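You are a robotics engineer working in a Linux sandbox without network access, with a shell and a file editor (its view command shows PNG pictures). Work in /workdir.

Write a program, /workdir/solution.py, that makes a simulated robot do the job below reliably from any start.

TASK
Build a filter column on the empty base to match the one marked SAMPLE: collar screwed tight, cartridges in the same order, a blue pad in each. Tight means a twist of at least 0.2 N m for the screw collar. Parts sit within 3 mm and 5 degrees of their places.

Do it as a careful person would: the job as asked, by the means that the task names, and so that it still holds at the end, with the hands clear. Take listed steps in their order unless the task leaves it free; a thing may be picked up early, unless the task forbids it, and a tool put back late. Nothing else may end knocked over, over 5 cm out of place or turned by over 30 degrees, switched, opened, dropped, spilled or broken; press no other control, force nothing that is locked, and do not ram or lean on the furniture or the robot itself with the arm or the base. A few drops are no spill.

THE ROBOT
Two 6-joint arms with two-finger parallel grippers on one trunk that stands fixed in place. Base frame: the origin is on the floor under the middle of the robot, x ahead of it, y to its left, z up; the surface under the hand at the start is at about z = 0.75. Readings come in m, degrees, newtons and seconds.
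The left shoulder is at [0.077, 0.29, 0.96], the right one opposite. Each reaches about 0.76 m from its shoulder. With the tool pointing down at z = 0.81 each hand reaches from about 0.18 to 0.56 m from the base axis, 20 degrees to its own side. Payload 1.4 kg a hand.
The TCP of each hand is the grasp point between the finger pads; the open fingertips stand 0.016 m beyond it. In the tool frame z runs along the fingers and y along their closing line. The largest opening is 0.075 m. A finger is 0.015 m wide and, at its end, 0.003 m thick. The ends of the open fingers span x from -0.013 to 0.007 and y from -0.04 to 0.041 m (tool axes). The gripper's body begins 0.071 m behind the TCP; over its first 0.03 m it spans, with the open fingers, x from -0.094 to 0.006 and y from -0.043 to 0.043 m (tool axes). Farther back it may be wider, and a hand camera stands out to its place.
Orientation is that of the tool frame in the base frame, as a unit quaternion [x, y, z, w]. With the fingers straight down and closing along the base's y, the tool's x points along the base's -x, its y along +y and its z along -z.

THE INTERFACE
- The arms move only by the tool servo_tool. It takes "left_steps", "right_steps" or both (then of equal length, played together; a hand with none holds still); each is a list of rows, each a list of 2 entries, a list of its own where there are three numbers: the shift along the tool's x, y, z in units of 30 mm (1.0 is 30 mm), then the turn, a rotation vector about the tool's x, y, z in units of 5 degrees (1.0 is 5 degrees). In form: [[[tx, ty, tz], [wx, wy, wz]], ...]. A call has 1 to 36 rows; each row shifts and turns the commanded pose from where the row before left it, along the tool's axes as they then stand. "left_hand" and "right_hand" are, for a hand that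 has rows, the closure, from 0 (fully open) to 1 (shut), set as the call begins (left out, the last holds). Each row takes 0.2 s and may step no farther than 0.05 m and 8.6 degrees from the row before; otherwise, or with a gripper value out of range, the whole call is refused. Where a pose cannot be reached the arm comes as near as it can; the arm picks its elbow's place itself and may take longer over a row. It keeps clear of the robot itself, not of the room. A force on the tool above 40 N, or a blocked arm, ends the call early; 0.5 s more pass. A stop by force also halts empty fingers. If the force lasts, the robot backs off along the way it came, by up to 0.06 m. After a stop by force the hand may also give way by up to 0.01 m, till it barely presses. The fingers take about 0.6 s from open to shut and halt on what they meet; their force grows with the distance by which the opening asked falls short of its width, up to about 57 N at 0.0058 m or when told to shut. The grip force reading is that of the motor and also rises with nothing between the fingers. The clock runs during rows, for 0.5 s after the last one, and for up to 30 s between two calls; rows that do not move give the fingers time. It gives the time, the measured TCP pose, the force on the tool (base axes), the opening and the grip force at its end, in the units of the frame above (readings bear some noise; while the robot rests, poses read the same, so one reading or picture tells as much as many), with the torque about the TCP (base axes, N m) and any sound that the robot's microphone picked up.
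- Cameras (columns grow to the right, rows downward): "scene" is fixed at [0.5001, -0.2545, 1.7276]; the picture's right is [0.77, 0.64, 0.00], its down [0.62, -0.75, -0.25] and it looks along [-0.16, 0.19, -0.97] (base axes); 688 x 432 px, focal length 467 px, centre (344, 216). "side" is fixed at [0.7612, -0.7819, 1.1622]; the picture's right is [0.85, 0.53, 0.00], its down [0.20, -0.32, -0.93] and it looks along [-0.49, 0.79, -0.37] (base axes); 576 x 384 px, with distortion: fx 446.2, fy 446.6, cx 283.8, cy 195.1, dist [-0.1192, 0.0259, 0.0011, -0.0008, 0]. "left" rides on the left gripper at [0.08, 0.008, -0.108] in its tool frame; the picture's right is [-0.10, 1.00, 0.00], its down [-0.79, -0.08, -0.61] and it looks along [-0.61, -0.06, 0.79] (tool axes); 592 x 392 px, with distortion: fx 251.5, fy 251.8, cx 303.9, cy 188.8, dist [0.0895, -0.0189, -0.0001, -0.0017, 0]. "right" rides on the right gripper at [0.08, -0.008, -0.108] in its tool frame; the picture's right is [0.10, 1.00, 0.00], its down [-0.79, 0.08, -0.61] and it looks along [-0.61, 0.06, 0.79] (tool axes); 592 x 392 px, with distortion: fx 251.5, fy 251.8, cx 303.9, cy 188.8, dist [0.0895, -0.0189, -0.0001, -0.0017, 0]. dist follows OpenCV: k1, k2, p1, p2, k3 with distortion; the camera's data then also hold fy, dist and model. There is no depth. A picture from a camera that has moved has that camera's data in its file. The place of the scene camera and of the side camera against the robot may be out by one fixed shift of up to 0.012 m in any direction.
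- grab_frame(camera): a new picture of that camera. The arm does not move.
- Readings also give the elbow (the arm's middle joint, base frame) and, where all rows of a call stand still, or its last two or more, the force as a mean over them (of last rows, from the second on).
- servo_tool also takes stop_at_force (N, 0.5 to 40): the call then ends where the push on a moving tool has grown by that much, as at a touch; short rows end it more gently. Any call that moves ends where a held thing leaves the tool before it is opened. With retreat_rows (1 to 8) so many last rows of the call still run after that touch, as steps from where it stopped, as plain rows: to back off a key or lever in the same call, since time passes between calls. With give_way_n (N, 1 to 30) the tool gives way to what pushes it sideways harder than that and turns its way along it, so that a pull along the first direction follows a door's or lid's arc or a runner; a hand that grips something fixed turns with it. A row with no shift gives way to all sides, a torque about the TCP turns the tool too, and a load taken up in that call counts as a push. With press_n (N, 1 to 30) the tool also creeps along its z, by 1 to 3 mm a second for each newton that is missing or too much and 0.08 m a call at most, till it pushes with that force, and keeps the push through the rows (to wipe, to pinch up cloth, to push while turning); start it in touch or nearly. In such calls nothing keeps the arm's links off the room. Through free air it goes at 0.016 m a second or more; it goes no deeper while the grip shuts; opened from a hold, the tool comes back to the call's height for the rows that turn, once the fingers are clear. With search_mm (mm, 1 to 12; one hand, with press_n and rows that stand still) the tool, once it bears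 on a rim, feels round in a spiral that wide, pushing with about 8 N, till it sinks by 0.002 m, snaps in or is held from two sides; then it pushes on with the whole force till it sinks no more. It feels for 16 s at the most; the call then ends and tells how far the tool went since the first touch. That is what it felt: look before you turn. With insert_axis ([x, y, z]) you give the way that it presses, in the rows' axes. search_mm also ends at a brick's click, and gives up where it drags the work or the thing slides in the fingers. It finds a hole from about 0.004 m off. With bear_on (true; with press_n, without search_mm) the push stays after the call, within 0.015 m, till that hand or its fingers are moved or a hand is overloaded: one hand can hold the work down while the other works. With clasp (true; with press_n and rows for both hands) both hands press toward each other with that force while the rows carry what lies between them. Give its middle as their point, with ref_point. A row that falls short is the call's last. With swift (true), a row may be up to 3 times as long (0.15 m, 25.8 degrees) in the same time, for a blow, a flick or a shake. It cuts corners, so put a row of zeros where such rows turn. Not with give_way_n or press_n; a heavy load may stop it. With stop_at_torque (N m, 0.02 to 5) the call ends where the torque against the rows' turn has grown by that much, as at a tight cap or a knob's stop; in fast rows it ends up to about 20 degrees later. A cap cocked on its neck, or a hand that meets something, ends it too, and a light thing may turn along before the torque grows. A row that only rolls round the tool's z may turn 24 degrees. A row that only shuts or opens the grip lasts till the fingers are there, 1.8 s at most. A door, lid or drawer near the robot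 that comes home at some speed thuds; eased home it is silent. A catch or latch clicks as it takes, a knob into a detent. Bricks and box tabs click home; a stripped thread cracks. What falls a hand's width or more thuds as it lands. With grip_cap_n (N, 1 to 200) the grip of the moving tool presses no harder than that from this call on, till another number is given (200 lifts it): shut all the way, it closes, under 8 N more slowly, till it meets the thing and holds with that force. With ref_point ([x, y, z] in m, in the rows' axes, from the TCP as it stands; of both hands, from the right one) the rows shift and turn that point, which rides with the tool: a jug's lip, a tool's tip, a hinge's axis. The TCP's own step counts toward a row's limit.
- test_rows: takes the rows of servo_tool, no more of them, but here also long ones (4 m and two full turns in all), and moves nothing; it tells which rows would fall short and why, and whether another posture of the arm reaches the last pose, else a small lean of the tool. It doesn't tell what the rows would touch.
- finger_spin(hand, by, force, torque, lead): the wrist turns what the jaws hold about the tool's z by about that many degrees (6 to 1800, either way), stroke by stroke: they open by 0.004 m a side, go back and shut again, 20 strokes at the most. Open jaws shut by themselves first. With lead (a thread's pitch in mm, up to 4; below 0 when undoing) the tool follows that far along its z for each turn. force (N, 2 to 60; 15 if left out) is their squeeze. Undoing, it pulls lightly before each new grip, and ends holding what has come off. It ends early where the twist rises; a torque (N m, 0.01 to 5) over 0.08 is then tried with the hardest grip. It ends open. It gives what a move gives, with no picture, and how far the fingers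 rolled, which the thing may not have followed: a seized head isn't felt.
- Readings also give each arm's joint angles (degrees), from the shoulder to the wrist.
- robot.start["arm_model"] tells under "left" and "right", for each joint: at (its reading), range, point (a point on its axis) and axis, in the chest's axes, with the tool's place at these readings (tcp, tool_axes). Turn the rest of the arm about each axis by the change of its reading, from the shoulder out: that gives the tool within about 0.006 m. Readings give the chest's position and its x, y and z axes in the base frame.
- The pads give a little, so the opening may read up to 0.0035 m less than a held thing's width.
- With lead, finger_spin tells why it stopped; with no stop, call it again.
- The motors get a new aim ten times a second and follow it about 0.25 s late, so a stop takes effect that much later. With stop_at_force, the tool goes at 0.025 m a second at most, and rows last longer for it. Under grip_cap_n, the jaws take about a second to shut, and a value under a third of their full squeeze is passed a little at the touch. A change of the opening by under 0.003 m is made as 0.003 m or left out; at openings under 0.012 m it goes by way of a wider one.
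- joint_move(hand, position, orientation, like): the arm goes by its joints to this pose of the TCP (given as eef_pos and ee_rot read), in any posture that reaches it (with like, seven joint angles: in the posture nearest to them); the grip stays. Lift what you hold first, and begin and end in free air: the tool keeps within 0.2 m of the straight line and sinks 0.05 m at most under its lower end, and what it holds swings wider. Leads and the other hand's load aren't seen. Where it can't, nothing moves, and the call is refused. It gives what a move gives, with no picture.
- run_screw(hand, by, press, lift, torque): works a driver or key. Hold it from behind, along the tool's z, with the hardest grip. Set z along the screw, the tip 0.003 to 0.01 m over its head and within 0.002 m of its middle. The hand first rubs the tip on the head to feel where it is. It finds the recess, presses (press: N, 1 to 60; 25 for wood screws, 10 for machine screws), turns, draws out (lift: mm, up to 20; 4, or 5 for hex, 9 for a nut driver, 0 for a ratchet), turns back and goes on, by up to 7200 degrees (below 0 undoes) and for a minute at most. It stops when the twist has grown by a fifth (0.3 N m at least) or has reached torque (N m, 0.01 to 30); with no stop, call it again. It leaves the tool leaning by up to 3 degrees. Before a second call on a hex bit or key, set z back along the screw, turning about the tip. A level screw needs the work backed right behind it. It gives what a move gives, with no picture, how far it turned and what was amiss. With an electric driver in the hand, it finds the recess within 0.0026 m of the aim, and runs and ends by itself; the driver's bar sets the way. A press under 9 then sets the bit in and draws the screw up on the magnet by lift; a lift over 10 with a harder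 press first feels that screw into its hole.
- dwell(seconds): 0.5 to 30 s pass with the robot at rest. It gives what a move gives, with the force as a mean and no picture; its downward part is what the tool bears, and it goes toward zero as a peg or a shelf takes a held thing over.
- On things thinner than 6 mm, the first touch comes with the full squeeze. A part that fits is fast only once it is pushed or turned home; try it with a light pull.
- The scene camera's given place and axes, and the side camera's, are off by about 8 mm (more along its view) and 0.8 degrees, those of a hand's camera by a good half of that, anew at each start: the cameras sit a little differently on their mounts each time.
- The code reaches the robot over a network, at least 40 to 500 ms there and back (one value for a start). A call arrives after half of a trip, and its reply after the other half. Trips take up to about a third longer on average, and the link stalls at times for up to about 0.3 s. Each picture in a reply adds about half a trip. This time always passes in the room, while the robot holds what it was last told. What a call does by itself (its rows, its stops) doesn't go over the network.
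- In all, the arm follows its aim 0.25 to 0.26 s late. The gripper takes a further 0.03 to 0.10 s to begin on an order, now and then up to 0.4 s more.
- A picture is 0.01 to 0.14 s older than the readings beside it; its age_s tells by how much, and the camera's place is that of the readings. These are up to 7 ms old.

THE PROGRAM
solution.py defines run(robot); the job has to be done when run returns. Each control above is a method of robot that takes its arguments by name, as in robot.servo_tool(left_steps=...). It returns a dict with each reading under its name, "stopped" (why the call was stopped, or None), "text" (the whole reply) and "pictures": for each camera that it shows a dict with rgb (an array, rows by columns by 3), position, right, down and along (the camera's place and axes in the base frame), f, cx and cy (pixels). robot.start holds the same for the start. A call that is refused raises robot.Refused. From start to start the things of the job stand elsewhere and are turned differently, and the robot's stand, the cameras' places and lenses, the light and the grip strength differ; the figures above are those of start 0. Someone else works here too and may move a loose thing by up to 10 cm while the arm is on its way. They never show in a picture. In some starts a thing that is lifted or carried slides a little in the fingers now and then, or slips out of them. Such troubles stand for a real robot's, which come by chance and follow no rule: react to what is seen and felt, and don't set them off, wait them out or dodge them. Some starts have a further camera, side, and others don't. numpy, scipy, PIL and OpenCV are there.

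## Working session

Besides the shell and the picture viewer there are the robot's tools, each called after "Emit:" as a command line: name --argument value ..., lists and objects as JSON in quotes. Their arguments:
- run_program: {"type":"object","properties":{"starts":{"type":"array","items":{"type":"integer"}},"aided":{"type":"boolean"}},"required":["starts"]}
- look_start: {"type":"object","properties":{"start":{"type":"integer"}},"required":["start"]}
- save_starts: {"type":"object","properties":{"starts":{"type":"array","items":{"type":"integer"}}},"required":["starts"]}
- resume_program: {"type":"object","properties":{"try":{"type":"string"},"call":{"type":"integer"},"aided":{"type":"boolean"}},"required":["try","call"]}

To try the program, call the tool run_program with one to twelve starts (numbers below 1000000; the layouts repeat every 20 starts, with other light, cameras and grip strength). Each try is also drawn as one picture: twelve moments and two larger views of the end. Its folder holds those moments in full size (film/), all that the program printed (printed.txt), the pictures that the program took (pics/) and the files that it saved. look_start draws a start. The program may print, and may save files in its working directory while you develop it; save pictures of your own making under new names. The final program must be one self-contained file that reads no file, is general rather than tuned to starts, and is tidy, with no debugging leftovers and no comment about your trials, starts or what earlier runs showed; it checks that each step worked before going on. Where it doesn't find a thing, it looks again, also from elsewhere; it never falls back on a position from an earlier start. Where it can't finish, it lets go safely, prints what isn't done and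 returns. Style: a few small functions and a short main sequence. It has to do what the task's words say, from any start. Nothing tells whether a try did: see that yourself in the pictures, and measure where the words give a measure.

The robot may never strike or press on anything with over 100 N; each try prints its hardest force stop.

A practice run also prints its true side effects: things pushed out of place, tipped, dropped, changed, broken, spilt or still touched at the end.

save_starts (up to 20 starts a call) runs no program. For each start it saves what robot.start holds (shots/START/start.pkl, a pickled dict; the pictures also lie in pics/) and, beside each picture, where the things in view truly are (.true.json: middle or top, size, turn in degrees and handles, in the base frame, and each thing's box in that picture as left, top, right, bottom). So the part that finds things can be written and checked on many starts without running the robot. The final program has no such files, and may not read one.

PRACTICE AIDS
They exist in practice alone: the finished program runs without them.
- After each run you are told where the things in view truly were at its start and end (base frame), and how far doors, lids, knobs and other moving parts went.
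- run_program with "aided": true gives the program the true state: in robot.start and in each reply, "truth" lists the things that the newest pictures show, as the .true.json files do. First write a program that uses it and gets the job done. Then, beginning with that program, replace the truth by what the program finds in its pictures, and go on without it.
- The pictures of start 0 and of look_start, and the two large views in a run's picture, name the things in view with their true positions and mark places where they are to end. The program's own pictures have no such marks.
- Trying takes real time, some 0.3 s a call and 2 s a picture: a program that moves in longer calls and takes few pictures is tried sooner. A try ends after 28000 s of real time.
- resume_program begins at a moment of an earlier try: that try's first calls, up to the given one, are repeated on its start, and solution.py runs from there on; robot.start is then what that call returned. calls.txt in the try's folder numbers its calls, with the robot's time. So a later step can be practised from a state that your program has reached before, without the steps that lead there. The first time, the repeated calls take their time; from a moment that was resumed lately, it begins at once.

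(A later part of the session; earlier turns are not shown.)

View /tmp/m.png

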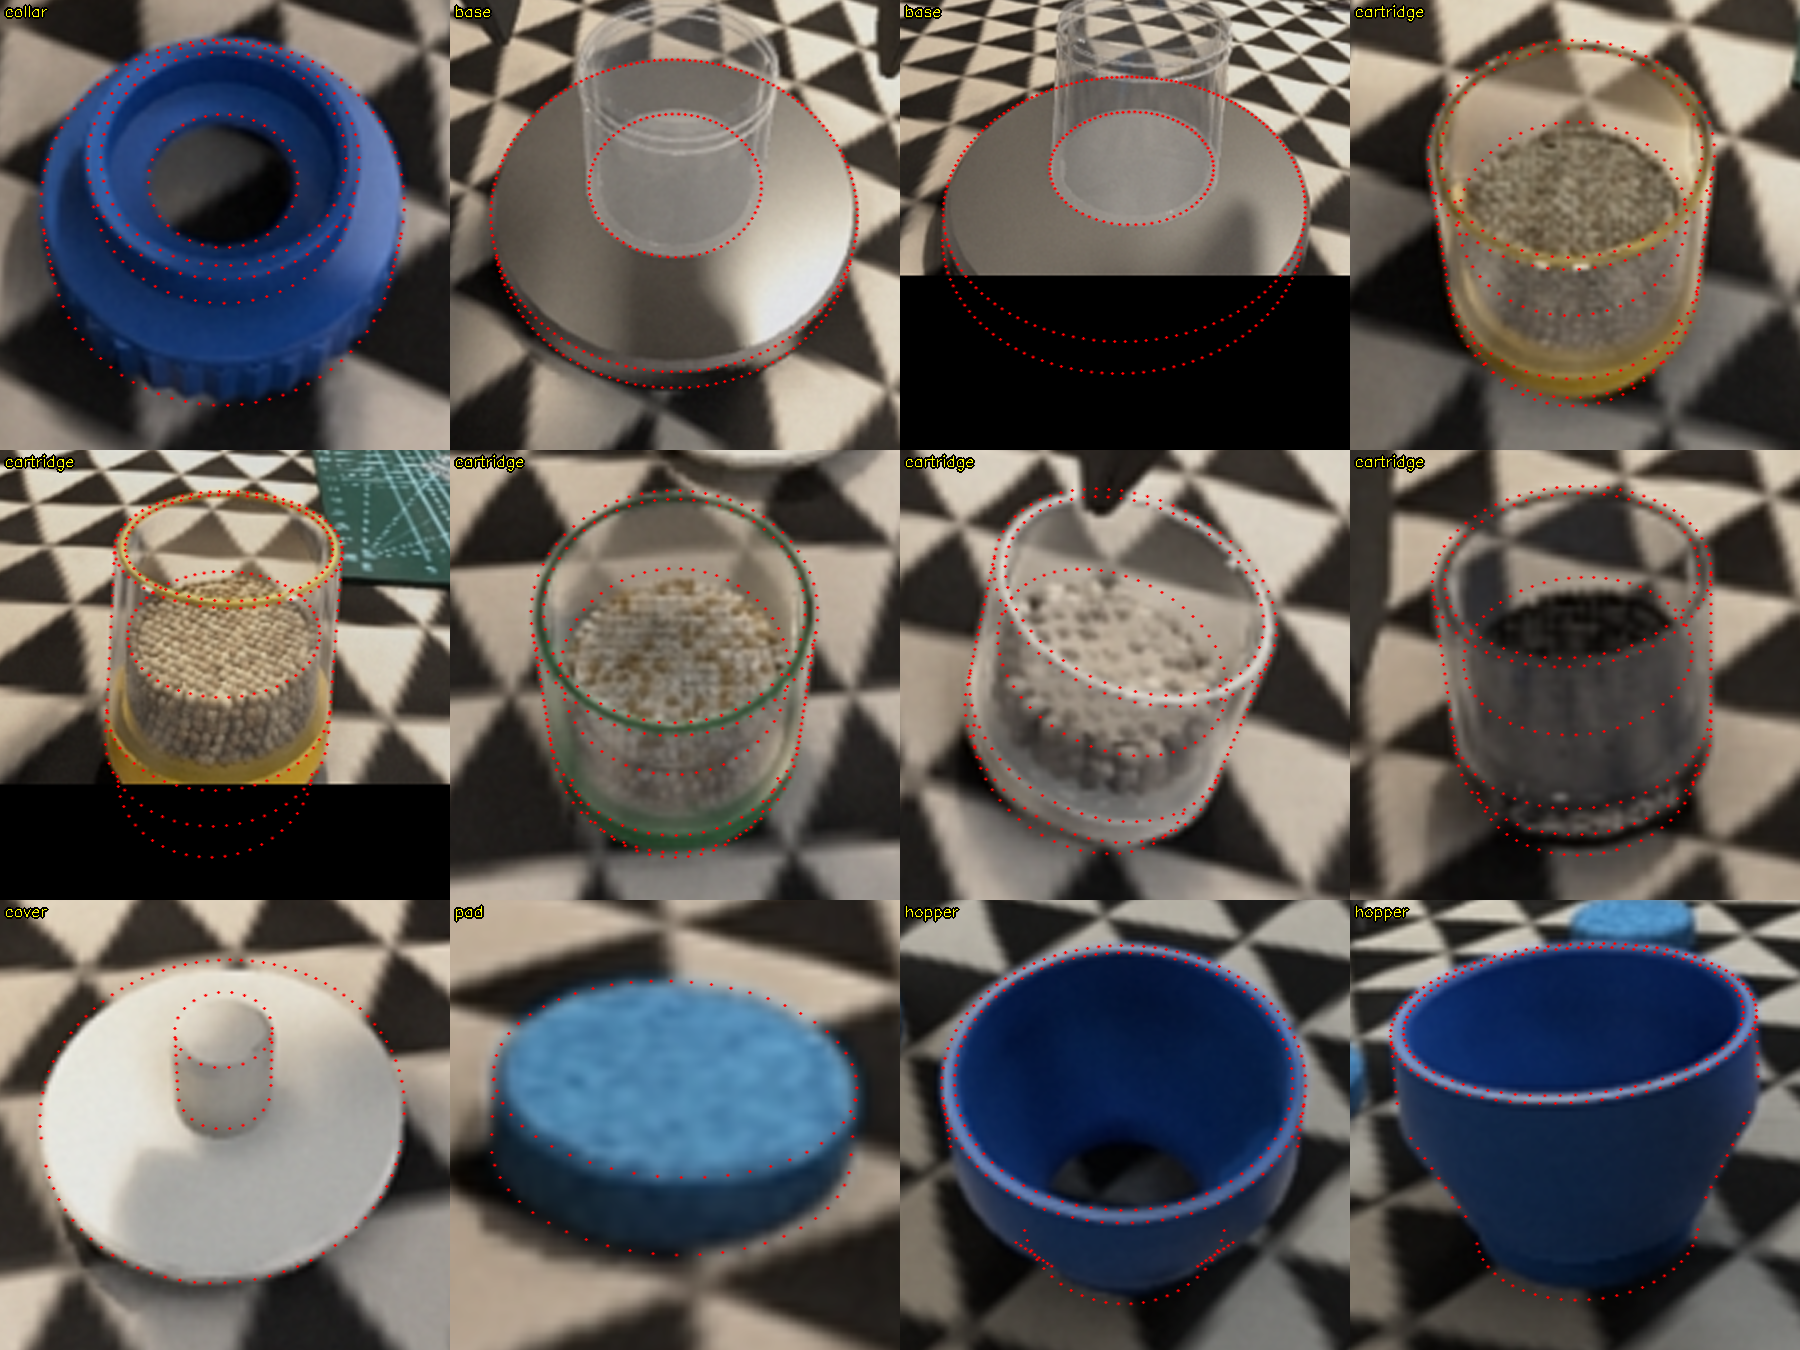

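```bash
cd /workdir/dev; ls -la; cat core.py
```

```text
total 120
drwxr-xr-x 2 agent agent  4096 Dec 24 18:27 .
drwxr-xr-x 7 agent agent  4096 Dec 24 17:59 ..
-rw-r--r-- 1 agent agent   509 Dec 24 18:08 an1.py
-rw-r--r-- 1 agent agent  1060 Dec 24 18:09 an2.py
-rw-r--r-- 1 agent agent  2290 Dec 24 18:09 an3.py
-rw-r--r-- 1 agent agent  2369 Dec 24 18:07 cloth0.py
-rw-r--r-- 1 agent agent  3249 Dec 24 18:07 cloth1.py
-rw-r--r-- 1 agent agent 19563 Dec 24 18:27 core.py
-rw-r--r-- 1 agent agent   738 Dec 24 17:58 e1.py
-rw-r--r-- 1 agent agent  1145 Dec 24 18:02 e2.py
-rw-r--r-- 1 agent agent  3432 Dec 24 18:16 e3.py
-rw-r--r-- 1 agent agent  2545 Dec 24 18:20 e4.py
-rw-r--r-- 1 agent agent  4257 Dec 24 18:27 fit.py
-rw-r--r-- 1 agent agent   721 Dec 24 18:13 harness.py
-rw-r--r-- 1 agent agent  4150 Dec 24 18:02 lib0.py
-rw-r--r-- 1 agent agent  1466 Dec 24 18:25 meas.py
-rw-r--r-- 1 agent agent   825 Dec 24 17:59 mont.py
-rw-r--r-- 1 agent agent  1260 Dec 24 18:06 plot.py
-rw-r--r-- 1 agent agent   561 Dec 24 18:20 replay.py
-rw-r--r-- 1 agent agent   970 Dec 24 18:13 t_core.py
-rw-r--r-- 1 agent agent  1184 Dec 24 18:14 t_core2.py
-rw-r--r-- 1 agent agent   897 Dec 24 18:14 t_core3.py
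-rw-r--r-- 1 agent agent  1407 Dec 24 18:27 t_fit.py
-rw-r--r-- 1 agent agent   891 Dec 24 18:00 vis0.py
import cv2
import numpy as np
from scipy.spatial import cKDTree
from scipy.spatial.transform import Rotation

TABLE = 0.75
HANDS = ("right", "left")
UP = np.array([0.0, 0.0, 1.0])
STILL = [[0, 0, 0], [0, 0, 0]]


class Trouble(Exception):
    """A step that could not be done."""


# ---------------------------------------------------------------- geometry

def turn(vector):
    return Rotation.from_rotvec(vector).as_matrix()


def turn_of(matrix):
    return Rotation.from_matrix(matrix.reshape(-1, 3, 3)).as_rotvec().reshape(matrix.shape[:-1])


def pose(rotation=np.eye(3), position=(0, 0, 0)):
    T = np.eye(4)
    T[:3, :3], T[:3, 3] = rotation, position
    return T


def apply(T, points):
    return points @ np.swapaxes(T[..., :3, :3], -1, -2) + (T[:3, 3] if T.ndim == 2 else T[..., None, :3, 3])


def nudged(T, change):
    """T shifted by change[:3] and turned about its own origin by change[3:], in base axes."""
    return pose(turn(change[3:]) @ T[:3, :3], T[:3, 3] + change[:3])


def raised(T, height):
    return pose(T[:3, :3], T[:3, 3] + height * UP)


def offset(T, start):
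    """The change that takes start to T."""
    relative = T[..., :3, :3] @ np.swapaxes(start[..., :3, :3], -1, -2)
    return np.concatenate([T[..., :3, 3] - start[..., :3, 3], turn_of(relative)], -1)


def cross_matrix(v):
    return np.cross(np.eye(3), v[..., None, :])


def tool_axes(yaw, pitch):
    """Fingers down, leaning by pitch toward the heading yaw (degrees); they close level."""
    return turn(np.radians([0, 0, yaw])) @ turn(np.radians([0, -pitch, 0])) @ np.diag([-1.0, 1.0, -1.0])


def peak_shift(before, at, after):
    return 0.5 * (after - before) / np.maximum(2 * at - after - before, 1e-9)


# ---------------------------------------------------------------- pictures

class View:
    """A picture and the pose of its camera (x right, y down, z along)."""

    def __init__(self, picture):
        self.rgb = np.ascontiguousarray(picture["rgb"])
        axes = np.array([picture["right"], picture["down"], picture["along"]]).T
        self.given = self.T = pose(Rotation.from_matrix(axes).as_matrix(), picture["position"])
        self.f = np.array([picture["f"], picture.get("fy", picture["f"])], float)
        self.centre = np.array([picture["cx"], picture["cy"]], float)
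        self.dist = np.array(picture.get("dist", np.zeros(5)), float)
        self.edges = {}

    def project(self, points):
        """Pixels of points; those behind or far beside the camera land outside the picture."""
        local = (points - self.T[:3, 3]) @ self.T[:3, :3]
        x, y = (np.clip(local[..., i] / np.maximum(local[..., 2], 1e-4), -1.4, 1.4) for i in (0, 1))
        k1, k2, p1, p2, k3 = self.dist
        r2 = x * x + y * y
        gain = 1 + r2 * (k1 + r2 * (k2 + r2 * k3))
        bent = [x * gain + 2 * p1 * x * y + p2 * (r2 + 2 * x * x), y * gain + p1 * (r2 + 2 * y * y) + 2 * p2 * x * y]
        return np.stack(bent, -1) * self.f + self.centre

    def rays(self, pixels):
        normal = ((pixels - self.centre) / self.f).reshape(-1, 1, 2)
        straight = cv2.undistortPointsIter(normal, np.eye(3), self.dist, None, None, (3, 20, 1e-7))[:, 0]
        return np.c_[straight, np.ones(len(straight))]

    def inside(self, pixels, margin=1):
        return ((pixels > margin) & (pixels < np.array(self.rgb.shape[1::-1]) - 1 - margin)).all(-1)


def sample(image, pixels):
    flat = pixels.reshape(-1, pixels.shape[-2], 2).astype(np.float32)
    return cv2.remap(image, flat, None, cv2.INTER_LINEAR).reshape(pixels.shape[:-1] + image.shape[2:])


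def on_table(T, rays, height=TABLE):
    way = rays @ T[:3, :3].T
    return T[:3, 3] + way * ((height - T[2, 3]) / np.minimum(way[:, 2:], -1e-3))


def cloth_corners(view, reach):
    """Rays to the points where the triangles of the table cloth meet, found in a view from straight above."""
    step = 0.0012
    low = np.maximum(view.T[:2, 3] - reach, [0.2, -0.9])
    high = np.minimum(view.T[:2, 3] + reach, [1.1, 0.6])
    x, y = np.meshgrid(np.arange(low[0], high[0], step), np.arange(low[1], high[1], step), indexing="ij")
    pixels = view.project(np.stack([x, y, np.full_like(x, TABLE)], -1))
    grey = sample(cv2.cvtColor(view.rgb, cv2.COLOR_RGB2GRAY).astype(np.float32), pixels)
    seen = cv2.erode(view.inside(pixels).astype(np.uint8), np.ones((15, 15)), borderValue=0) > 0
    u, v = np.mgrid[-11:12, -11:12]
    ring = (u * u + v * v) * np.exp(-(u * u + v * v) / 28.0)
    ring, angle = ring / ring.sum(), 3 * np.arctan2(u, v)
    mean, square, cos, sin = (cv2.filter2D(image, -1, kernel) for image, kernel in (
        (grey, ring), (grey * grey, ring), (grey, ring * np.cos(angle)), (grey, ring * np.sin(angle))))
    score = 2 * (cos ** 2 + sin ** 2) / (np.maximum(square - mean ** 2, 0) + 25)
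    i, j = np.nonzero(seen & (score > 0.6) & (score == cv2.dilate(score, np.ones((9, 9)))))
    if not len(i):
        return np.zeros((0, 3))
    points = np.c_[x[i, j] + step * peak_shift(score[i - 1, j], score[i, j], score[i + 1, j]),
                   y[i, j] + step * peak_shift(score[i, j - 1], score[i, j], score[i, j + 1]), np.full(len(i), TABLE)]
    local = apply(np.linalg.inv(view.T), points)
    return local / local[:, 2:]


def corner_errors(T, rays, points):
    """Misfit of rays and table points in units of its noise, and its derivatives by the camera's pose."""
    way = points - T[:3, 3]
    local = way @ T[:3, :3]
    normal = local[:, :2] / local[:, 2:]
    slope = np.concatenate([np.tile(np.eye(2), (len(way), 1, 1)), -normal[..., None]], 2) / local[:, 2, None, None]
    slope = slope @ T[:3, :3].T
    noise = 0.0003 ** 2 * slope[..., :2] @ np.swapaxes(slope[..., :2], 1, 2) + 0.0006 ** 2 * np.eye(2)
    whiten = np.linalg.inv(np.linalg.cholesky(noise))
    error = (whiten @ (normal - rays[:, :2])[..., None])[..., 0]
    return error, whiten @ np.concatenate([-slope, slope @ cross_matrix(way)], 2)


def softened(error, slope):
    """Errors and derivatives as flat least squares terms, with little weight on outliers."""
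    weight = 1 / np.sqrt(1 + (error ** 2).sum(1) / 4)
    return (error * weight[:, None]).ravel(), (slope * weight[:, None, None]).reshape(-1, slope.shape[-1])


def match_corners(guess, spread, rays, corners):
    """Pairs rays with the map's corners. The cloth repeats, but its waviness tells the repeats apart."""
    tree, prior, hits = cKDTree(corners), np.linalg.inv(spread), on_table(guess, rays)
    company = (np.minimum(cKDTree(hits).query_ball_point(hits, 0.045, return_length=True), 7)
               + 0.6 * np.minimum(tree.query_ball_point(hits, 0.06, return_length=True), 14))
    seed = np.argmin(np.linalg.norm(hits - guess[:3, 3], axis=1) - 0.03 * company)
    order = np.argsort(np.linalg.norm(hits - hits[seed], axis=1))
    vague = np.sqrt(np.diag(spread)[:3].max()) > 0.004 or np.sqrt(np.diag(spread)[3:].max()) > 0.015

    def improved(T, i, j, soft=True):
        for _ in range(2):
            error, slope = corner_errors(T, rays[i], corners[j])
            error, slope = softened(error, slope) if soft else (error.ravel(), slope.reshape(-1, 6))
            T = nudged(T, -np.linalg.solve(slope.T @ slope + prior, slope.T @ error + prior @ offset(T, guess)))
        return T

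    found = []
    for start in tree.query_ball_point(hits[seed], 0.07) if vague else [None]:
        T = guess if start is None else improved(guess, [seed], [start], soft=False)
        for count in (5, 9, 16, 30, 60, 120, 999, 999):
            distance, j = tree.query(on_table(T, rays[order[:count]]))
            i, j = order[:count][distance < 0.008], j[distance < 0.008]
            T = improved(T, i, j) if len(i) > 1 else T
        if len(i) >= 10:
            found.append((np.exp(-(corner_errors(T, rays[i], corners[j])[0] ** 2).sum(1) / 4).sum(), T, i, j))
    if not found:
        return None
    score, T, i, j = max(found, key=lambda entry: entry[0])
    rivals = [other[0] for other in found if np.linalg.norm(other[1][:3, 3] - T[:3, 3]) > 0.01]
    return (T, i, j) if score > max(0.55 * len(i), 1.35 * max(rivals, default=0)) else None


class Calibration:
    """A Kalman filter over the errors of the scene camera and of both arms, fed by sights of the cloth."""

    SLACK = np.array([0.0005] * 3 + [0.0015] * 3)

    def __init__(self):
        arm = np.r_[np.radians([0.6, 0.8, 0.8, 2.5, 2.5, 2.5]),            # joint zeros
                    [0.002] * 3, np.radians([1.0, 1.0, 0.3]),               # the arm's foot
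                    np.radians([0.0, 0.1, 0.1, 0.5, 0.5, 0.5]) + 1e-6,      # sag for each N m
                    np.radians([0.15] * 6),                                 # play
                    [0.004] * 3, np.radians([0.5] * 3)]                     # camera mount
        self.x = np.zeros(66)
        self.spread = np.diag(np.r_[[0.012] * 3, np.radians([1.0] * 3), arm, arm] ** 2)
        self.slot = {"right": slice(6, 36), "left": slice(36, 66)}
        self.scene = self.rays = None

    def map_from(self, scene):
        self.scene, self.rays = scene, cloth_corners(scene, 1.0)

    def scene_pose(self, change=0):
        return nudged(self.scene.given, self.x[:6] + change)

    def absorb(self, design, error):
        """The update for whitened errors that change with x by design."""
        gain = self.spread @ design.T @ np.linalg.inv(design @ self.spread @ design.T + np.eye(len(error)))
        self.x -= gain @ error
        self.spread = self.spread - gain @ design @ self.spread
        self.spread = (self.spread + self.spread.T) / 2

    def fix_map(self):
        self.absorb(np.eye(6, 66) * 1e5, np.zeros(6))

    def locate(self, arm, view):
        """Sets the true pose of a hand camera's view and learns from it. False if the cloth did not tell."""
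        view.T, by_arm = arm.camera_pose(view)
        design = np.zeros((12, 66))
        design[:6, self.slot[arm.name]], design[6:, :6] = by_arm, np.eye(6)
        slack = np.diag(self.SLACK ** 2)
        rays = cloth_corners(view, min(0.7, 4 * (view.T[2, 3] - TABLE)))
        corners = on_table(self.scene_pose(), self.rays)
        spread = design[:6] @ self.spread @ design[:6].T + 4 * slack + self.spread[:6, :6]
        match = match_corners(view.T, spread, rays, corners) if len(rays) >= 10 else None
        if match is None:
            return False
        T, i, j = match
        error, slope = corner_errors(T, rays[i], corners[j])
        moves = np.stack([on_table(self.scene_pose(1e-4 * e), self.rays[j]) - corners[j] for e in np.eye(6)], -1) / 1e-4
        error, slope = softened(error, np.concatenate([slope, -slope[..., :3] @ moves], 2))
        basis, slope = np.linalg.qr(slope)
        error = basis.T @ error - slope[:, :6] @ offset(T, view.T)
        whiten = np.linalg.inv(np.linalg.cholesky(np.eye(12) + slope[:, :6] @ slack @ slope[:, :6].T))
        before = self.x.copy()
        self.absorb(whiten @ slope @ design, whiten @ error)
        change = design @ (self.x - before)
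        rest = -slack @ slope[:, :6].T @ whiten.T @ whiten @ (error + slope @ change)
        view.T = nudged(view.T, change[:6] + rest)
        return True


# ---------------------------------------------------------------- arms

class Arm:
    """One arm. Joint vectors q are true angles; `aim` and `reading` are angles as the motors count them."""

    JOINTS = [0, 1, 3, 4, 5, 6]
    FRICTION = np.radians([0.25, 1.1, 1.1, 0.7, 0.5, 0.5])

    def __init__(self, robot, name, calibration):
        self.robot, self.name, self.calibration = robot, name, calibration
        start, model = robot.start, robot.start["arm_model"][name]
        chest = pose(Rotation.from_matrix(np.array(start["chest axes"]).T).as_matrix(), start["chest position"])
        self.axes = np.array(model["axis"])[self.JOINTS] @ chest[:3, :3].T
        self.axes /= np.linalg.norm(self.axes, axis=1, keepdims=True)
        self.points = apply(chest, np.array(model["point"])[self.JOINTS])
        self.home = np.radians(model["at"])[self.JOINTS]
        self.limits = np.radians(model["range"])[self.JOINTS].T
        self.tool = chest @ pose(Rotation.from_matrix(np.array(model["tool_axes"]).T).as_matrix(), model["tcp"])
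        self.reading = self.aim = self.home
        self.take(start)
        self.aim = self.reading
        self.mount = np.linalg.inv(self.forward(self.reading)[0]) @ View(start["pictures"][name]).given

    # kinematics

    def forward(self, q):
        """The tool's pose, its Jacobian and a point on each joint's axis."""
        T, axes, points = np.broadcast_to(np.eye(4), q.shape[:-1] + (4, 4)), [], []
        for i, (axis, point) in enumerate(zip(self.axes, self.points)):
            axes.append(T[..., :3, :3] @ axis)
            points.append(T[..., :3, :3] @ point + T[..., :3, 3])
            twist, angle = np.zeros((4, 4)), (q[..., i] - self.home[i])[..., None, None]
            twist[:3, :3], twist[:3, 3] = cross_matrix(axis), np.cross(point, axis)
            T = T @ (np.eye(4) + np.sin(angle) * twist + (1 - np.cos(angle)) * twist @ twist)
        T, axes, points = T @ self.tool, np.stack(axes, -2), np.stack(points, -2)
        jacobian = np.concatenate([np.cross(axes, T[..., None, :3, 3] - points), axes], -1)
        return T, np.swapaxes(jacobian, -1, -2), points

    def inverse(self, T, q):
        """Joint angles for the poses T, and whether they reach them."""
        q, weight = np.broadcast_to(q, T.shape[:-2] + (6,)), np.array([1, 1, 1, 0.2, 0.2, 0.2])
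        for _ in range(20):
            reached, jacobian, _ = self.forward(q)
            error, jacobian = offset(T, reached) * weight, jacobian * weight[:, None]
            if np.abs(error).max() < 1e-6:
                break
            across = np.swapaxes(jacobian, -1, -2)
            step = np.linalg.solve(across @ jacobian + 1e-5 * np.eye(6), across @ error[..., None])[..., 0]
            q = np.clip(q + step / np.maximum(1, np.abs(step).max(-1, keepdims=True) / 0.4), *self.limits)
        return q, np.abs(error).max(-1) < 2e-4

    # the calibrated model

    @property
    def errors(self):
        return self.calibration.x[self.calibration.slot[self.name]].reshape(5, 6)

    def foot(self):
        return nudged(pose(position=self.points[0]), self.errors[1]) @ pose(position=-self.points[0])

    def weight_torque(self, q):
        T, jacobian, p = self.forward(q)
        masses = ((1.4, (p[..., 1, :] + p[..., 2, :]) / 2, 2), (1.0, (p[..., 2, :] + p[..., 3, :]) / 2, 3),
                  (0.7, p[..., 4, :], 4), (0.9, (T @ [-0.044, 0, -0.11, 1])[..., :3], 6))
        axes = np.swapaxes(jacobian[..., 3:, :], -1, -2)
        return sum((np.cross(at[..., None, :] - p, -9.81 * kg * UP) * axes).sum(-1) * (np.arange(6) < carriers)
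                   for kg, at, carriers in masses)

    def bend(self, q, drive):
        """True angles less read ones; drive is the way each joint was last pushed."""
        return self.errors[0] + self.errors[2] * self.weight_torque(q) + self.errors[3] * drive

    @property
    def drive(self):
        return np.tanh(2 * (self.aim - self.reading) / self.FRICTION)

    @property
    def q(self):
        return self.reading + self.bend(self.reading, self.drive)

    def pose_at(self, q):
        return self.foot() @ self.forward(q)[0]

    def joints_for(self, T, q):
        return self.inverse(np.linalg.inv(self.foot()) @ T, q)

    @property
    def T(self):
        return self.pose_at(self.q)

    @property
    def lens(self):
        """The camera's true pose in the tool frame."""
        return nudged(self.mount, self.errors[4])

    def camera_pose(self, view):
        """The expected pose of the camera that took the view, and its derivatives by this arm's errors."""
        reading = self.inverse(view.given @ np.linalg.inv(self.mount), self.reading)[0]
        tool, jacobian, _ = self.forward(reading + self.bend(reading, self.drive))
        T = self.foot() @ tool @ self.lens

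        def lever(origin):
            return np.block([[np.eye(3), cross_matrix(origin - T[:3, 3])], [np.zeros((3, 3)), np.eye(3)]])

        joints = lever((self.foot() @ tool)[:3, 3]) @ np.kron(np.eye(2), self.foot()[:3, :3]) @ jacobian
        return T, np.hstack([joints, lever(self.points[0]), joints * self.weight_torque(reading), joints * self.drive,
                             np.kron(np.eye(2), (self.foot() @ tool)[:3, :3])])

    # the controls

    def take(self, reply):
        self.reply = reply
        T = pose(Rotation.from_quat(reply[self.name + "_ee_rot"]).as_matrix(), reply[self.name + "_eef_pos"])
        self.reading = self.inverse(T, np.radians(reply[self.name + "_joint angles"])[self.JOINTS])[0]
        self.gap = reply[self.name + "_finger_gap"]

    def rows(self, aims):
        T = self.forward(np.vstack([self.aim, aims]))[0]
        steps = np.linalg.inv(T[:-1]) @ T[1:]
        return np.stack([steps[:, :3, 3] / 0.03, np.degrees(turn_of(steps[:, :3, :3])) / 5], 1).tolist()

    def send(self, aims, opening=None, **options):
        """Plays motor aims as rows; returns why it stopped early, if it did."""
        if opening is not None:
            options[self.name + "_hand"] = float(np.clip(1 - opening / 0.075, 0, 1))
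        for first in range(0, len(aims), 36):
            part = np.asarray(aims[first:first + 36])
            self.take(self.robot.servo_tool(**{self.name + "_steps": self.rows(part)}, **options))
            self.aim = part[-1]
            if self.reply["stopped"]:
                self.aim = self.reading
                return self.reply["stopped"]
        return None

    def aims_for(self, path, share=0.7):
        """Motor aims for a path of true angles: each joint is led by as much as its friction holds it back."""
        path, lead, aims = np.asarray(path), self.aim - self.reading, []
        lead = np.clip(lead, -1.5 * self.FRICTION, 1.5 * self.FRICTION)
        for step in np.diff(np.vstack([self.q, path]), axis=0):
            lead = np.where(np.abs(step) > np.radians(0.04), np.sign(step) * np.maximum(
                share * self.FRICTION, np.sign(step) * lead), lead)
            aims.append(lead)
        aims = np.array(aims)
        return path - self.bend(path, np.tanh(2 * aims / self.FRICTION)) + aims

    def sweep(self, goal, start=None, pace=1.0):
        """A path that is straight in joint space, easing in and out."""
        start = self.q if start is None else start
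        T = self.forward(np.linspace(start, goal, 9))[0]
        steps = offset(T[1:], T[:-1])
        length = 8 * max(np.linalg.norm(steps[:, :3], axis=1).max() / 0.04, np.linalg.norm(steps[:, 3:], axis=1).max() / 0.1)
        share = np.linspace(0, 1, int(1.5 * length / pace) + 3)[1:, None]
        return start + (goal - start) * share ** 2 * (3 - 2 * share)

    def line(self, T, step=0.01, start=None):
        """A path that takes the tool straight to T, or None."""
        start = self.q if start is None else start
        here = self.pose_at(start)
        change = offset(T, here)
        count = int(max(np.linalg.norm(change[:3]) / step, np.linalg.norm(change[3:]) / (4 * step))) + 1
        path, reached = self.joints_for(np.array([nudged(here, change * k / count) for k in range(1, count + 1)]), start)
        return path if reached.all() else None

    def follow(self, path, opening=None):
        return self.send(self.aims_for(path), opening)

    def look(self):
        view = View(self.robot.grab_frame(camera=self.name)["pictures"][self.name])
        view.located = self.calibration.locate(self, view)
        return view
```

```bash
cd /workdir/dev; cat fit.py harness.py replay.py meas.py t_fit.py mont.py e4.py; cat ../truth.py
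```

```text
from core import *

# ---------------------------------------------------------------- outlines of the round parts

# Rings are (radius, height, side that shows: 1 near, -1 far, 0 both); walls are (radius, height, radius, height); mm.
OUTLINES = {
    "base": ([(52, 8, 0), (52, 1, 1), (25, 9, 0)], []),
    "collar": ([(21, 22, 0), (19, 22, 0), (29, 13, -1), (29, 0, 1), (12, 14, 0), (21, 15, 1)], [(29, 0, 29, 13)]),
    "cartridge": ([(21, 44, 0), (19.2, 44, 0), (21, 14, 1), (21, 8, 1), (18.5, 0, 1), (18, 27, 0)], [(21, 9, 21, 43)]),
    "pad": ([(17.5, 8, 0), (17.5, 0, 1)], [(17.5, 1, 17.5, 7)]),
    "hopper": ([(29, 38, 0), (27, 38, 0), (18.5, 0, 1)], [(29, 27, 29, 37), (21, 9, 28.5, 25)]),
    "cover": ([(29, 10, -1), (29, 6, 1), (7.5, 24, 0), (7.5, 10, 1)], [(7.5, 11, 7.5, 23)]),
}


def outline(kind, eye):
    """Points on the outline of a part as seen from eye, and the outline's direction there, in the part's frame."""
    rings, walls = OUTLINES[kind]
    points, along = [], []
    for radius, height, side in rings:
        angle = np.linspace(0, 2 * np.pi, int(3 * radius), endpoint=False)
        out = np.c_[np.cos(angle), np.sin(angle), 0 * angle]
        out = out[side * (out @ eye - radius / 1000) >= 0]
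        points.append((out * radius + height * UP) / 1000)
        along.append(np.cross(UP, out))
    for r0, z0, r1, z1 in walls:
        spread = np.arccos(np.clip((r0 + (1000 * eye[2] - z0) * (r1 - r0) / (z1 - z0)) / (1000 * np.hypot(*eye[:2])), -1, 1))
        for angle in np.arctan2(eye[1], eye[0]) + np.array([-spread, spread]):
            out = np.array([np.cos(angle), np.sin(angle), 0])
            ends = (out * r0 + z0 * UP) / 1000, (out * r1 + z1 * UP) / 1000
            points.append(np.linspace(*ends, int((z1 - z0) / 2) + 1))
            along.append(np.tile(ends[1] - ends[0], (len(points[-1]), 1)))
    along = np.vstack(along)
    return np.vstack(points), along / np.linalg.norm(along, axis=1, keepdims=True)


def edge_field(rgb, blur):
    """How clearly an edge runs through each pixel, as a vector at twice the angle of its normal."""
    image = cv2.GaussianBlur(np.log(rgb.astype(np.float32) + 20), (0, 0), blur)
    grey = image.mean(2, keepdims=True)
    field = 0
    for channels, floor in ((grey, 0.02), (image - grey, 0.015)):
        gx, gy = (cv2.Scharr(channels, -1, *d, scale=1 / 32).reshape(channels.shape) for d in ((1, 0), (0, 1)))
        xx, yy, xy = (gx * gx).sum(2), (gy * gy).sum(2), (gx * gy).sum(2)
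        field = field + np.dstack([xx - yy, 2 * xy]) / (cv2.GaussianBlur(xx + yy, (0, 0), 2.5 * blur) + (floor / blur) ** 2)[..., None]
    return field


def outline_scores(view, kind, T, changes, blur):
    """How well the picture's edges follow the part's outline, for each small change of its pose T."""
    if blur not in view.edges:
        view.edges[blur] = edge_field(view.rgb, blur)
    points, along = outline(kind, apply(np.linalg.inv(T), view.T[:3, 3]))
    points, along = points @ T[:3, :3].T, along @ T[:3, :3].T
    way = view.project(T[:3, 3] + points + 0.001 * along) - view.project(T[:3, 3] + points)
    double = 2 * np.arctan2(way[:, 1], way[:, 0])
    moved = T[:3, 3] + changes[:, None, :3] + points @ np.swapaxes(turn(changes[:, 3:]), 1, 2)
    field = sample(view.edges[blur], view.project(moved))
    return -(field[..., 0] * np.cos(double) + field[..., 1] * np.sin(double)).mean(1)


def fit_outline(views, kind, T, spread, pull=0.0):
    """The pose near T whose outline fits the views best, and its score. The rows of spread span the freedom."""
    random, spread = np.random.default_rng(0), np.asarray(spread)
    best, shape = np.zeros(len(spread)), np.eye(len(spread))
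    for count, blur in [(1500, 1.6), (400, 1.6)] + [(250, 0.8)] * 6:
        tries = np.vstack([best, best + random.normal(size=(count, len(best))) @ shape.T])
        score = np.mean([outline_scores(view, kind, nudged(T, best @ spread), (tries - best) @ spread, blur) for view in views], 0)
        order = np.argsort(pull * (tries ** 2).sum(1) - score)[:12]
        best, value = tries[order[0]], score[order[0]]
        near = tries[order] - best
        shape = np.linalg.cholesky(near.T @ near / 12 + 0.04 * shape @ shape.T)
    return nudged(T, best @ spread), value

import pickle, os, time, sys
np.set_printoptions(precision=4, suppress=True, linewidth=200)
class Rec:
    def __init__(s, robot):
        s.robot=robot; s.start=robot.start; s.Refused=robot.Refused; s.log=[('start',{},robot.start)]; s.out=open('notes.txt','w')
    def __getattr__(s,name):
        def call(**kw):
            r=getattr(s.robot,name)(**kw); s.log.append((name,kw,r)); return r
        return call
    def note(s,*a):
        print(f'[{len(s.log)-1}]',*a,file=s.out,flush=True)
    def save(s): pickle.dump(s.log,open('log.pkl','wb'))
def run(robot):
    rec=Rec(robot)
    try: experiment(rec)
    except Exception:
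        import traceback; traceback.print_exc(file=sys.stdout)
    finally: rec.save()
import pickle,numpy as np
class End(Exception): pass
class Replay:
    class Refused(Exception): pass
    def __init__(s,d,quiet=True):
        s.log=pickle.load(open(f'/workdir/runs/{d}/log.pkl','rb')); s.start=s.log[0][2]; s.i=0; s.quiet=quiet
    def __getattr__(s,name):
        def call(**kw):
            s.i+=1
            if s.i>=len(s.log): raise End()
            n,k,r=s.log[s.i]
            if n!=name: raise End(f'call {s.i}: {name} vs {n}')
            return r
        return call
    def note(s,*a):
        if not s.quiet: print(f'[{s.i}]',*a)
from core import *
import pickle
from mont import mont
np.set_printoptions(precision=3, suppress=True, linewidth=200)
def mkview(d):
    v=View.__new__(View); v.__dict__=d; return v
def plane(v,O,U,W,ur,wr,k=6,gridstep=10,gamma=.8,fn=None):
    u=np.arange(ur[0],ur[1],1/k); w=np.arange(wr[1],wr[0],-1/k); uu,ww=np.meshgrid(u,w)
    X=O+uu[...,None]*U/1000+ww[...,None]*W/1000 if fn is None else fn(uu/1000,ww/1000)
    im=cv2.remap(v.rgb,v.project(X).astype(np.float32),None,cv2.INTER_CUBIC)[:,:,::-1]
    im=(255*(im/255.)**gamma).astype(np.uint8).copy()
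    for a in range(int(np.ceil(ur[0]/gridstep))*gridstep,int(ur[1]),gridstep):
        cv2.putText(im,str(a),(int((a-ur[0])*k)-8,im.shape[0]-3),0,.35,(0,255,255))
        for b in range(int(np.ceil(wr[0]/gridstep))*gridstep,int(wr[1]),gridstep):
            cv2.circle(im,(int((a-ur[0])*k),int((wr[1]-b)*k)),1,(0,0,255),-1)
    for b in range(int(np.ceil(wr[0]/gridstep))*gridstep,int(wr[1]),gridstep): cv2.putText(im,str(b),(0,int((wr[1]-b)*k)+4),0,.35,(0,255,255))
    return im
def side(v,xy,ur,wr,k=6,r=None,**kw):
    O=np.r_[xy[:2],TABLE]; d=O-v.T[:3,3]; d[2]=0; d/=np.linalg.norm(d); U=np.cross(d,UP)
    fn=None if r is None else (lambda u,w:O+u[...,None]*U+w[...,None]*UP-np.sqrt(np.maximum(r*r-u*u,0))[...,None]*d)
    return plane(v,O,U,UP,ur,wr,k,fn=fn,**kw)
def top(v,xy,z,R=35,k=6,**kw):
    return plane(v,np.r_[xy[:2],TABLE+z/1000],np.array([0,-1.,0]),np.array([1.,0,0]),(-R,R),(-R,R),k,**kw)
from meas import *
from fit import *
import fit,time
def draw(v,kind,T,k=3,S=75,col=(0,0,255)):
    pts=apply(T,outline(kind,apply(np.linalg.inv(T),v.T[:3,3]))[0]); uv=v.project(pts); c=((uv.min(0)+uv.max(0))/2).astype(int)
    S0=max(int(np.ptp(uv,axis=0).max()*.62),20); k=2*S*k/(2*S0)
    M=np.array([[-k,0,k*(c[0]+S0)],[0,-k,k*(c[1]+S0)]],float); im=cv2.warpAffine(v.rgb[:,:,::-1],M,(int(2*S0*k),)*2,flags=cv2.INTER_CUBIC)
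    for u in uv@M[:,:2].T+M[:,2]: cv2.circle(im,(int(u[0]*16),int(u[1]*16)),14,col,-1,cv2.LINE_AA,4)
    return im
XY=lambda s:np.eye(6)[:2]*s
if __name__=='__main__':
    V,cal=pickle.load(open('/tmp/v4.pkl','rb')); V=[v for t,v in V if t!='press']
    keep=pickle.load(open('../runs/005_start0/keep.pkl','rb'))[0]; V5=[mkview(k[2]) for k in keep]
    for v in V+V5: v.edges={}
    ims=[];lab=[]
    for kind,xy,vs in (('collar',(.322,-.116),[V[12]]),('base',(.541,-.086),V[14:16]),('cartridge',(.5,-.211),V[16:18]),('cartridge',(.351,-.353),[V[19]]),('cartridge',(.38,-.257),[V[11]]),('cartridge',(.406,-.158),[V[11]]),('cover',(.437,-.379),[V[18]]),('pad',(.42,-.079),[V[13]]),('hopper',(.316,.109),V5[16:18])):
        for v in vs:
            t=time.time(); T,s=fit_outline([v],kind,pose(position=[*xy,TABLE]),XY(.01)); print(kind,(T[:2,3]-xy)*1000,'%.2f'%s,'%.2fs'%(time.time()-t))
            ims.append(draw(v,kind,T)); lab.append(kind)
    mont(ims,'/tmp/m.png',4,1,lab)
import sys,cv2,numpy as np
def mont(files,out,cols=2,k=1.0,labels=None):
    ims=[cv2.imread(f) if isinstance(f,str) else f for f in files]
    ims=[cv2.resize(i,None,fx=k,fy=k,interpolation=cv2.INTER_CUBIC if k>1 else cv2.INTER_AREA) for i in ims]
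    H=max(i.shape[0] for i in ims);W=max(i.shape[1] for i in ims)
    rows=(len(ims)+cols-1)//cols
    c=np.zeros((rows*H,cols*W,3),np.uint8)
    for n,i in enumerate(ims):
        y,x=n//cols*H,n%cols*W
        c[y:y+i.shape[0],x:x+i.shape[1]]=i
        l=labels[n] if labels else (files[n].split('/')[-1] if isinstance(files[n],str) else str(n))
        cv2.putText(c,str(l),(x+4,y+16),0,.5,(0,0,0),3);cv2.putText(c,str(l),(x+4,y+16),0,.5,(0,255,255),1)
    cv2.imwrite(out,c)
if __name__=='__main__':
    mont(sys.argv[3:],'/tmp/m.png',int(sys.argv[1]),float(sys.argv[2]))
def experiment(robot):
    cal=Calibration(); arms={h:Arm(robot,h,cal) for h in HANDS}; R,L=arms['right'],arms['left']
    keep=[]
    def go(a,yaw,pitch,p):
        q,ok=a.joints_for(pose(tool_axes(yaw,pitch),p),a.q); assert ok,(yaw,pitch,p)
        s=a.follow(a.sweep(q)); d=offset(a.T,pose(tool_axes(yaw,pitch),p))
        if s: robot.note('go',p,s,d[:3]*1000,np.degrees(d[3:]))
    def look(a,tag=''):
        v=a.look(); T0=a.camera_pose(v)[0]; d=offset(v.T,T0)
        if not v.located: robot.note('look',tag,v.located,d[:3]*1000,np.degrees(d[3:]))
        keep.append((tag,a.name,v.__dict__,a.T,a.reading,a.aim,a.reply,{h:arms[h].T for h in arms})); return v
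    park=np.radians([-50,-10,125,45,90,0])
    for a in arms.values():
        a.follow(a.sweep(np.r_[a.q[0],park[1:]])); a.follow(a.sweep(park))
    sc=View(robot.grab_frame(camera='scene')['pictures']['scene']); cal.map_from(sc)
    for a,ys in ((L,[(-20,5,[.3,.1,.95]),(-60,20,[.35,0,.92]),(20,25,[.32,.1,.9]),(-30,35,[.45,.05,.93]),(-70,10,[.3,.15,1.0]),(-10,15,[.3,.2,.88])]),
                 (R,[(0,5,[.33,-.3,.95]),(60,20,[.4,-.25,.92]),(-20,25,[.4,-.15,.9]),(30,35,[.55,-.2,.95]),(70,15,[.4,-.4,1.0]),(10,15,[.35,-.2,.86])])):
        if a is L: a.follow(a.sweep(np.r_[.6,park[1:]]))
        for y in ys: go(a,*y); look(a,'cal')
        if a is L: a.follow(a.sweep(np.r_[.6,park[1:]])); a.follow(a.sweep(park))
    cal.fix_map()
    for share in (.5,.8):
      for yaw,pitch,p in ((20,25,[.53,-.12,.88]),(10,45,[.55,-.15,1.0]),(-20,15,[.38,-.35,.86]),(40,35,[.5,-.1,.93])):
        go(R,yaw,pitch,np.add(p,[0,0,.03])); E=[]
        for dz in [26,22,18,14,14,14,14,11,8,6,4,2,0,0,0]:
            T=pose(tool_axes(yaw,pitch),np.add(p,[0,0,dz/1000])); q=R.joints_for(T,R.q)[0]
            a=R.aims_for([q],share)[0]; R.send([(a+R.aim)/2,a]); E.append(offset(R.T,T)[:3]@tool_axes(yaw,0)*1000)
        robot.note('share',share,pitch,'lag',np.degrees(R.aim-R.reading),'\n',np.array(E).T.round(1))
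    go(R,0,10,[.35,-.3,.96])
    L.follow(L.sweep(np.r_[.6,park[1:]])); go(L,-80,45,[.30,.08,.95]); look(L,'hopper')
    go(R,0,10,[.31,-.12,.96]); look(L,'grip')
    go(R,90,10,[.3,-.14,.96]); look(L,'grip'); look(R,'gripL')
    go(R,0,10,[.35,-.3,.96]); go(L,-40,15,[.31,.115,.83]); look(L,'hopper'); go(L,-40,40,[.29,.125,.83]); look(L,'hopper')
    go(L,10,35,[.35,.2,.9]); go(L,20,50,[.42,.232,.86]); look(L,'sample'); go(L,20,50,[.42,.232,.94]); look(L,'sample'); go(L,20,50,[.42,.232,1.0]); look(L,'sample')
    pickle.dump((keep,cal.x,sc.__dict__),open('keep.pkl','wb'))
import json,glob,numpy as np
def truth(s):
    out=[]
    for cam in ['scene','side','left','right']:
        try: j=json.load(open(f'shots/{s}/pics/000_{cam}.true.json'))
        except: continue
        for t in j['things']:
            if not any(o['name']==t['name'] and np.allclose(o['centre'],t['centre'],atol=.004) for o in out): out.append(t)
    return out
if __name__=='__main__':
    for s in range(20):
        T=truth(s)
        print(s,len(T))
        print('   ','; '.join(f"{t['name'].split()[0] if 'cart' in t['name'] else t['name'].split()[-1]} {t['centre'][0]:.3f},{t['centre'][1]:.3f}"+(f" z{t['foot_top_z']} yaw{t['yaw']}" if 'column' in t['name'] else '') for t in T))
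```

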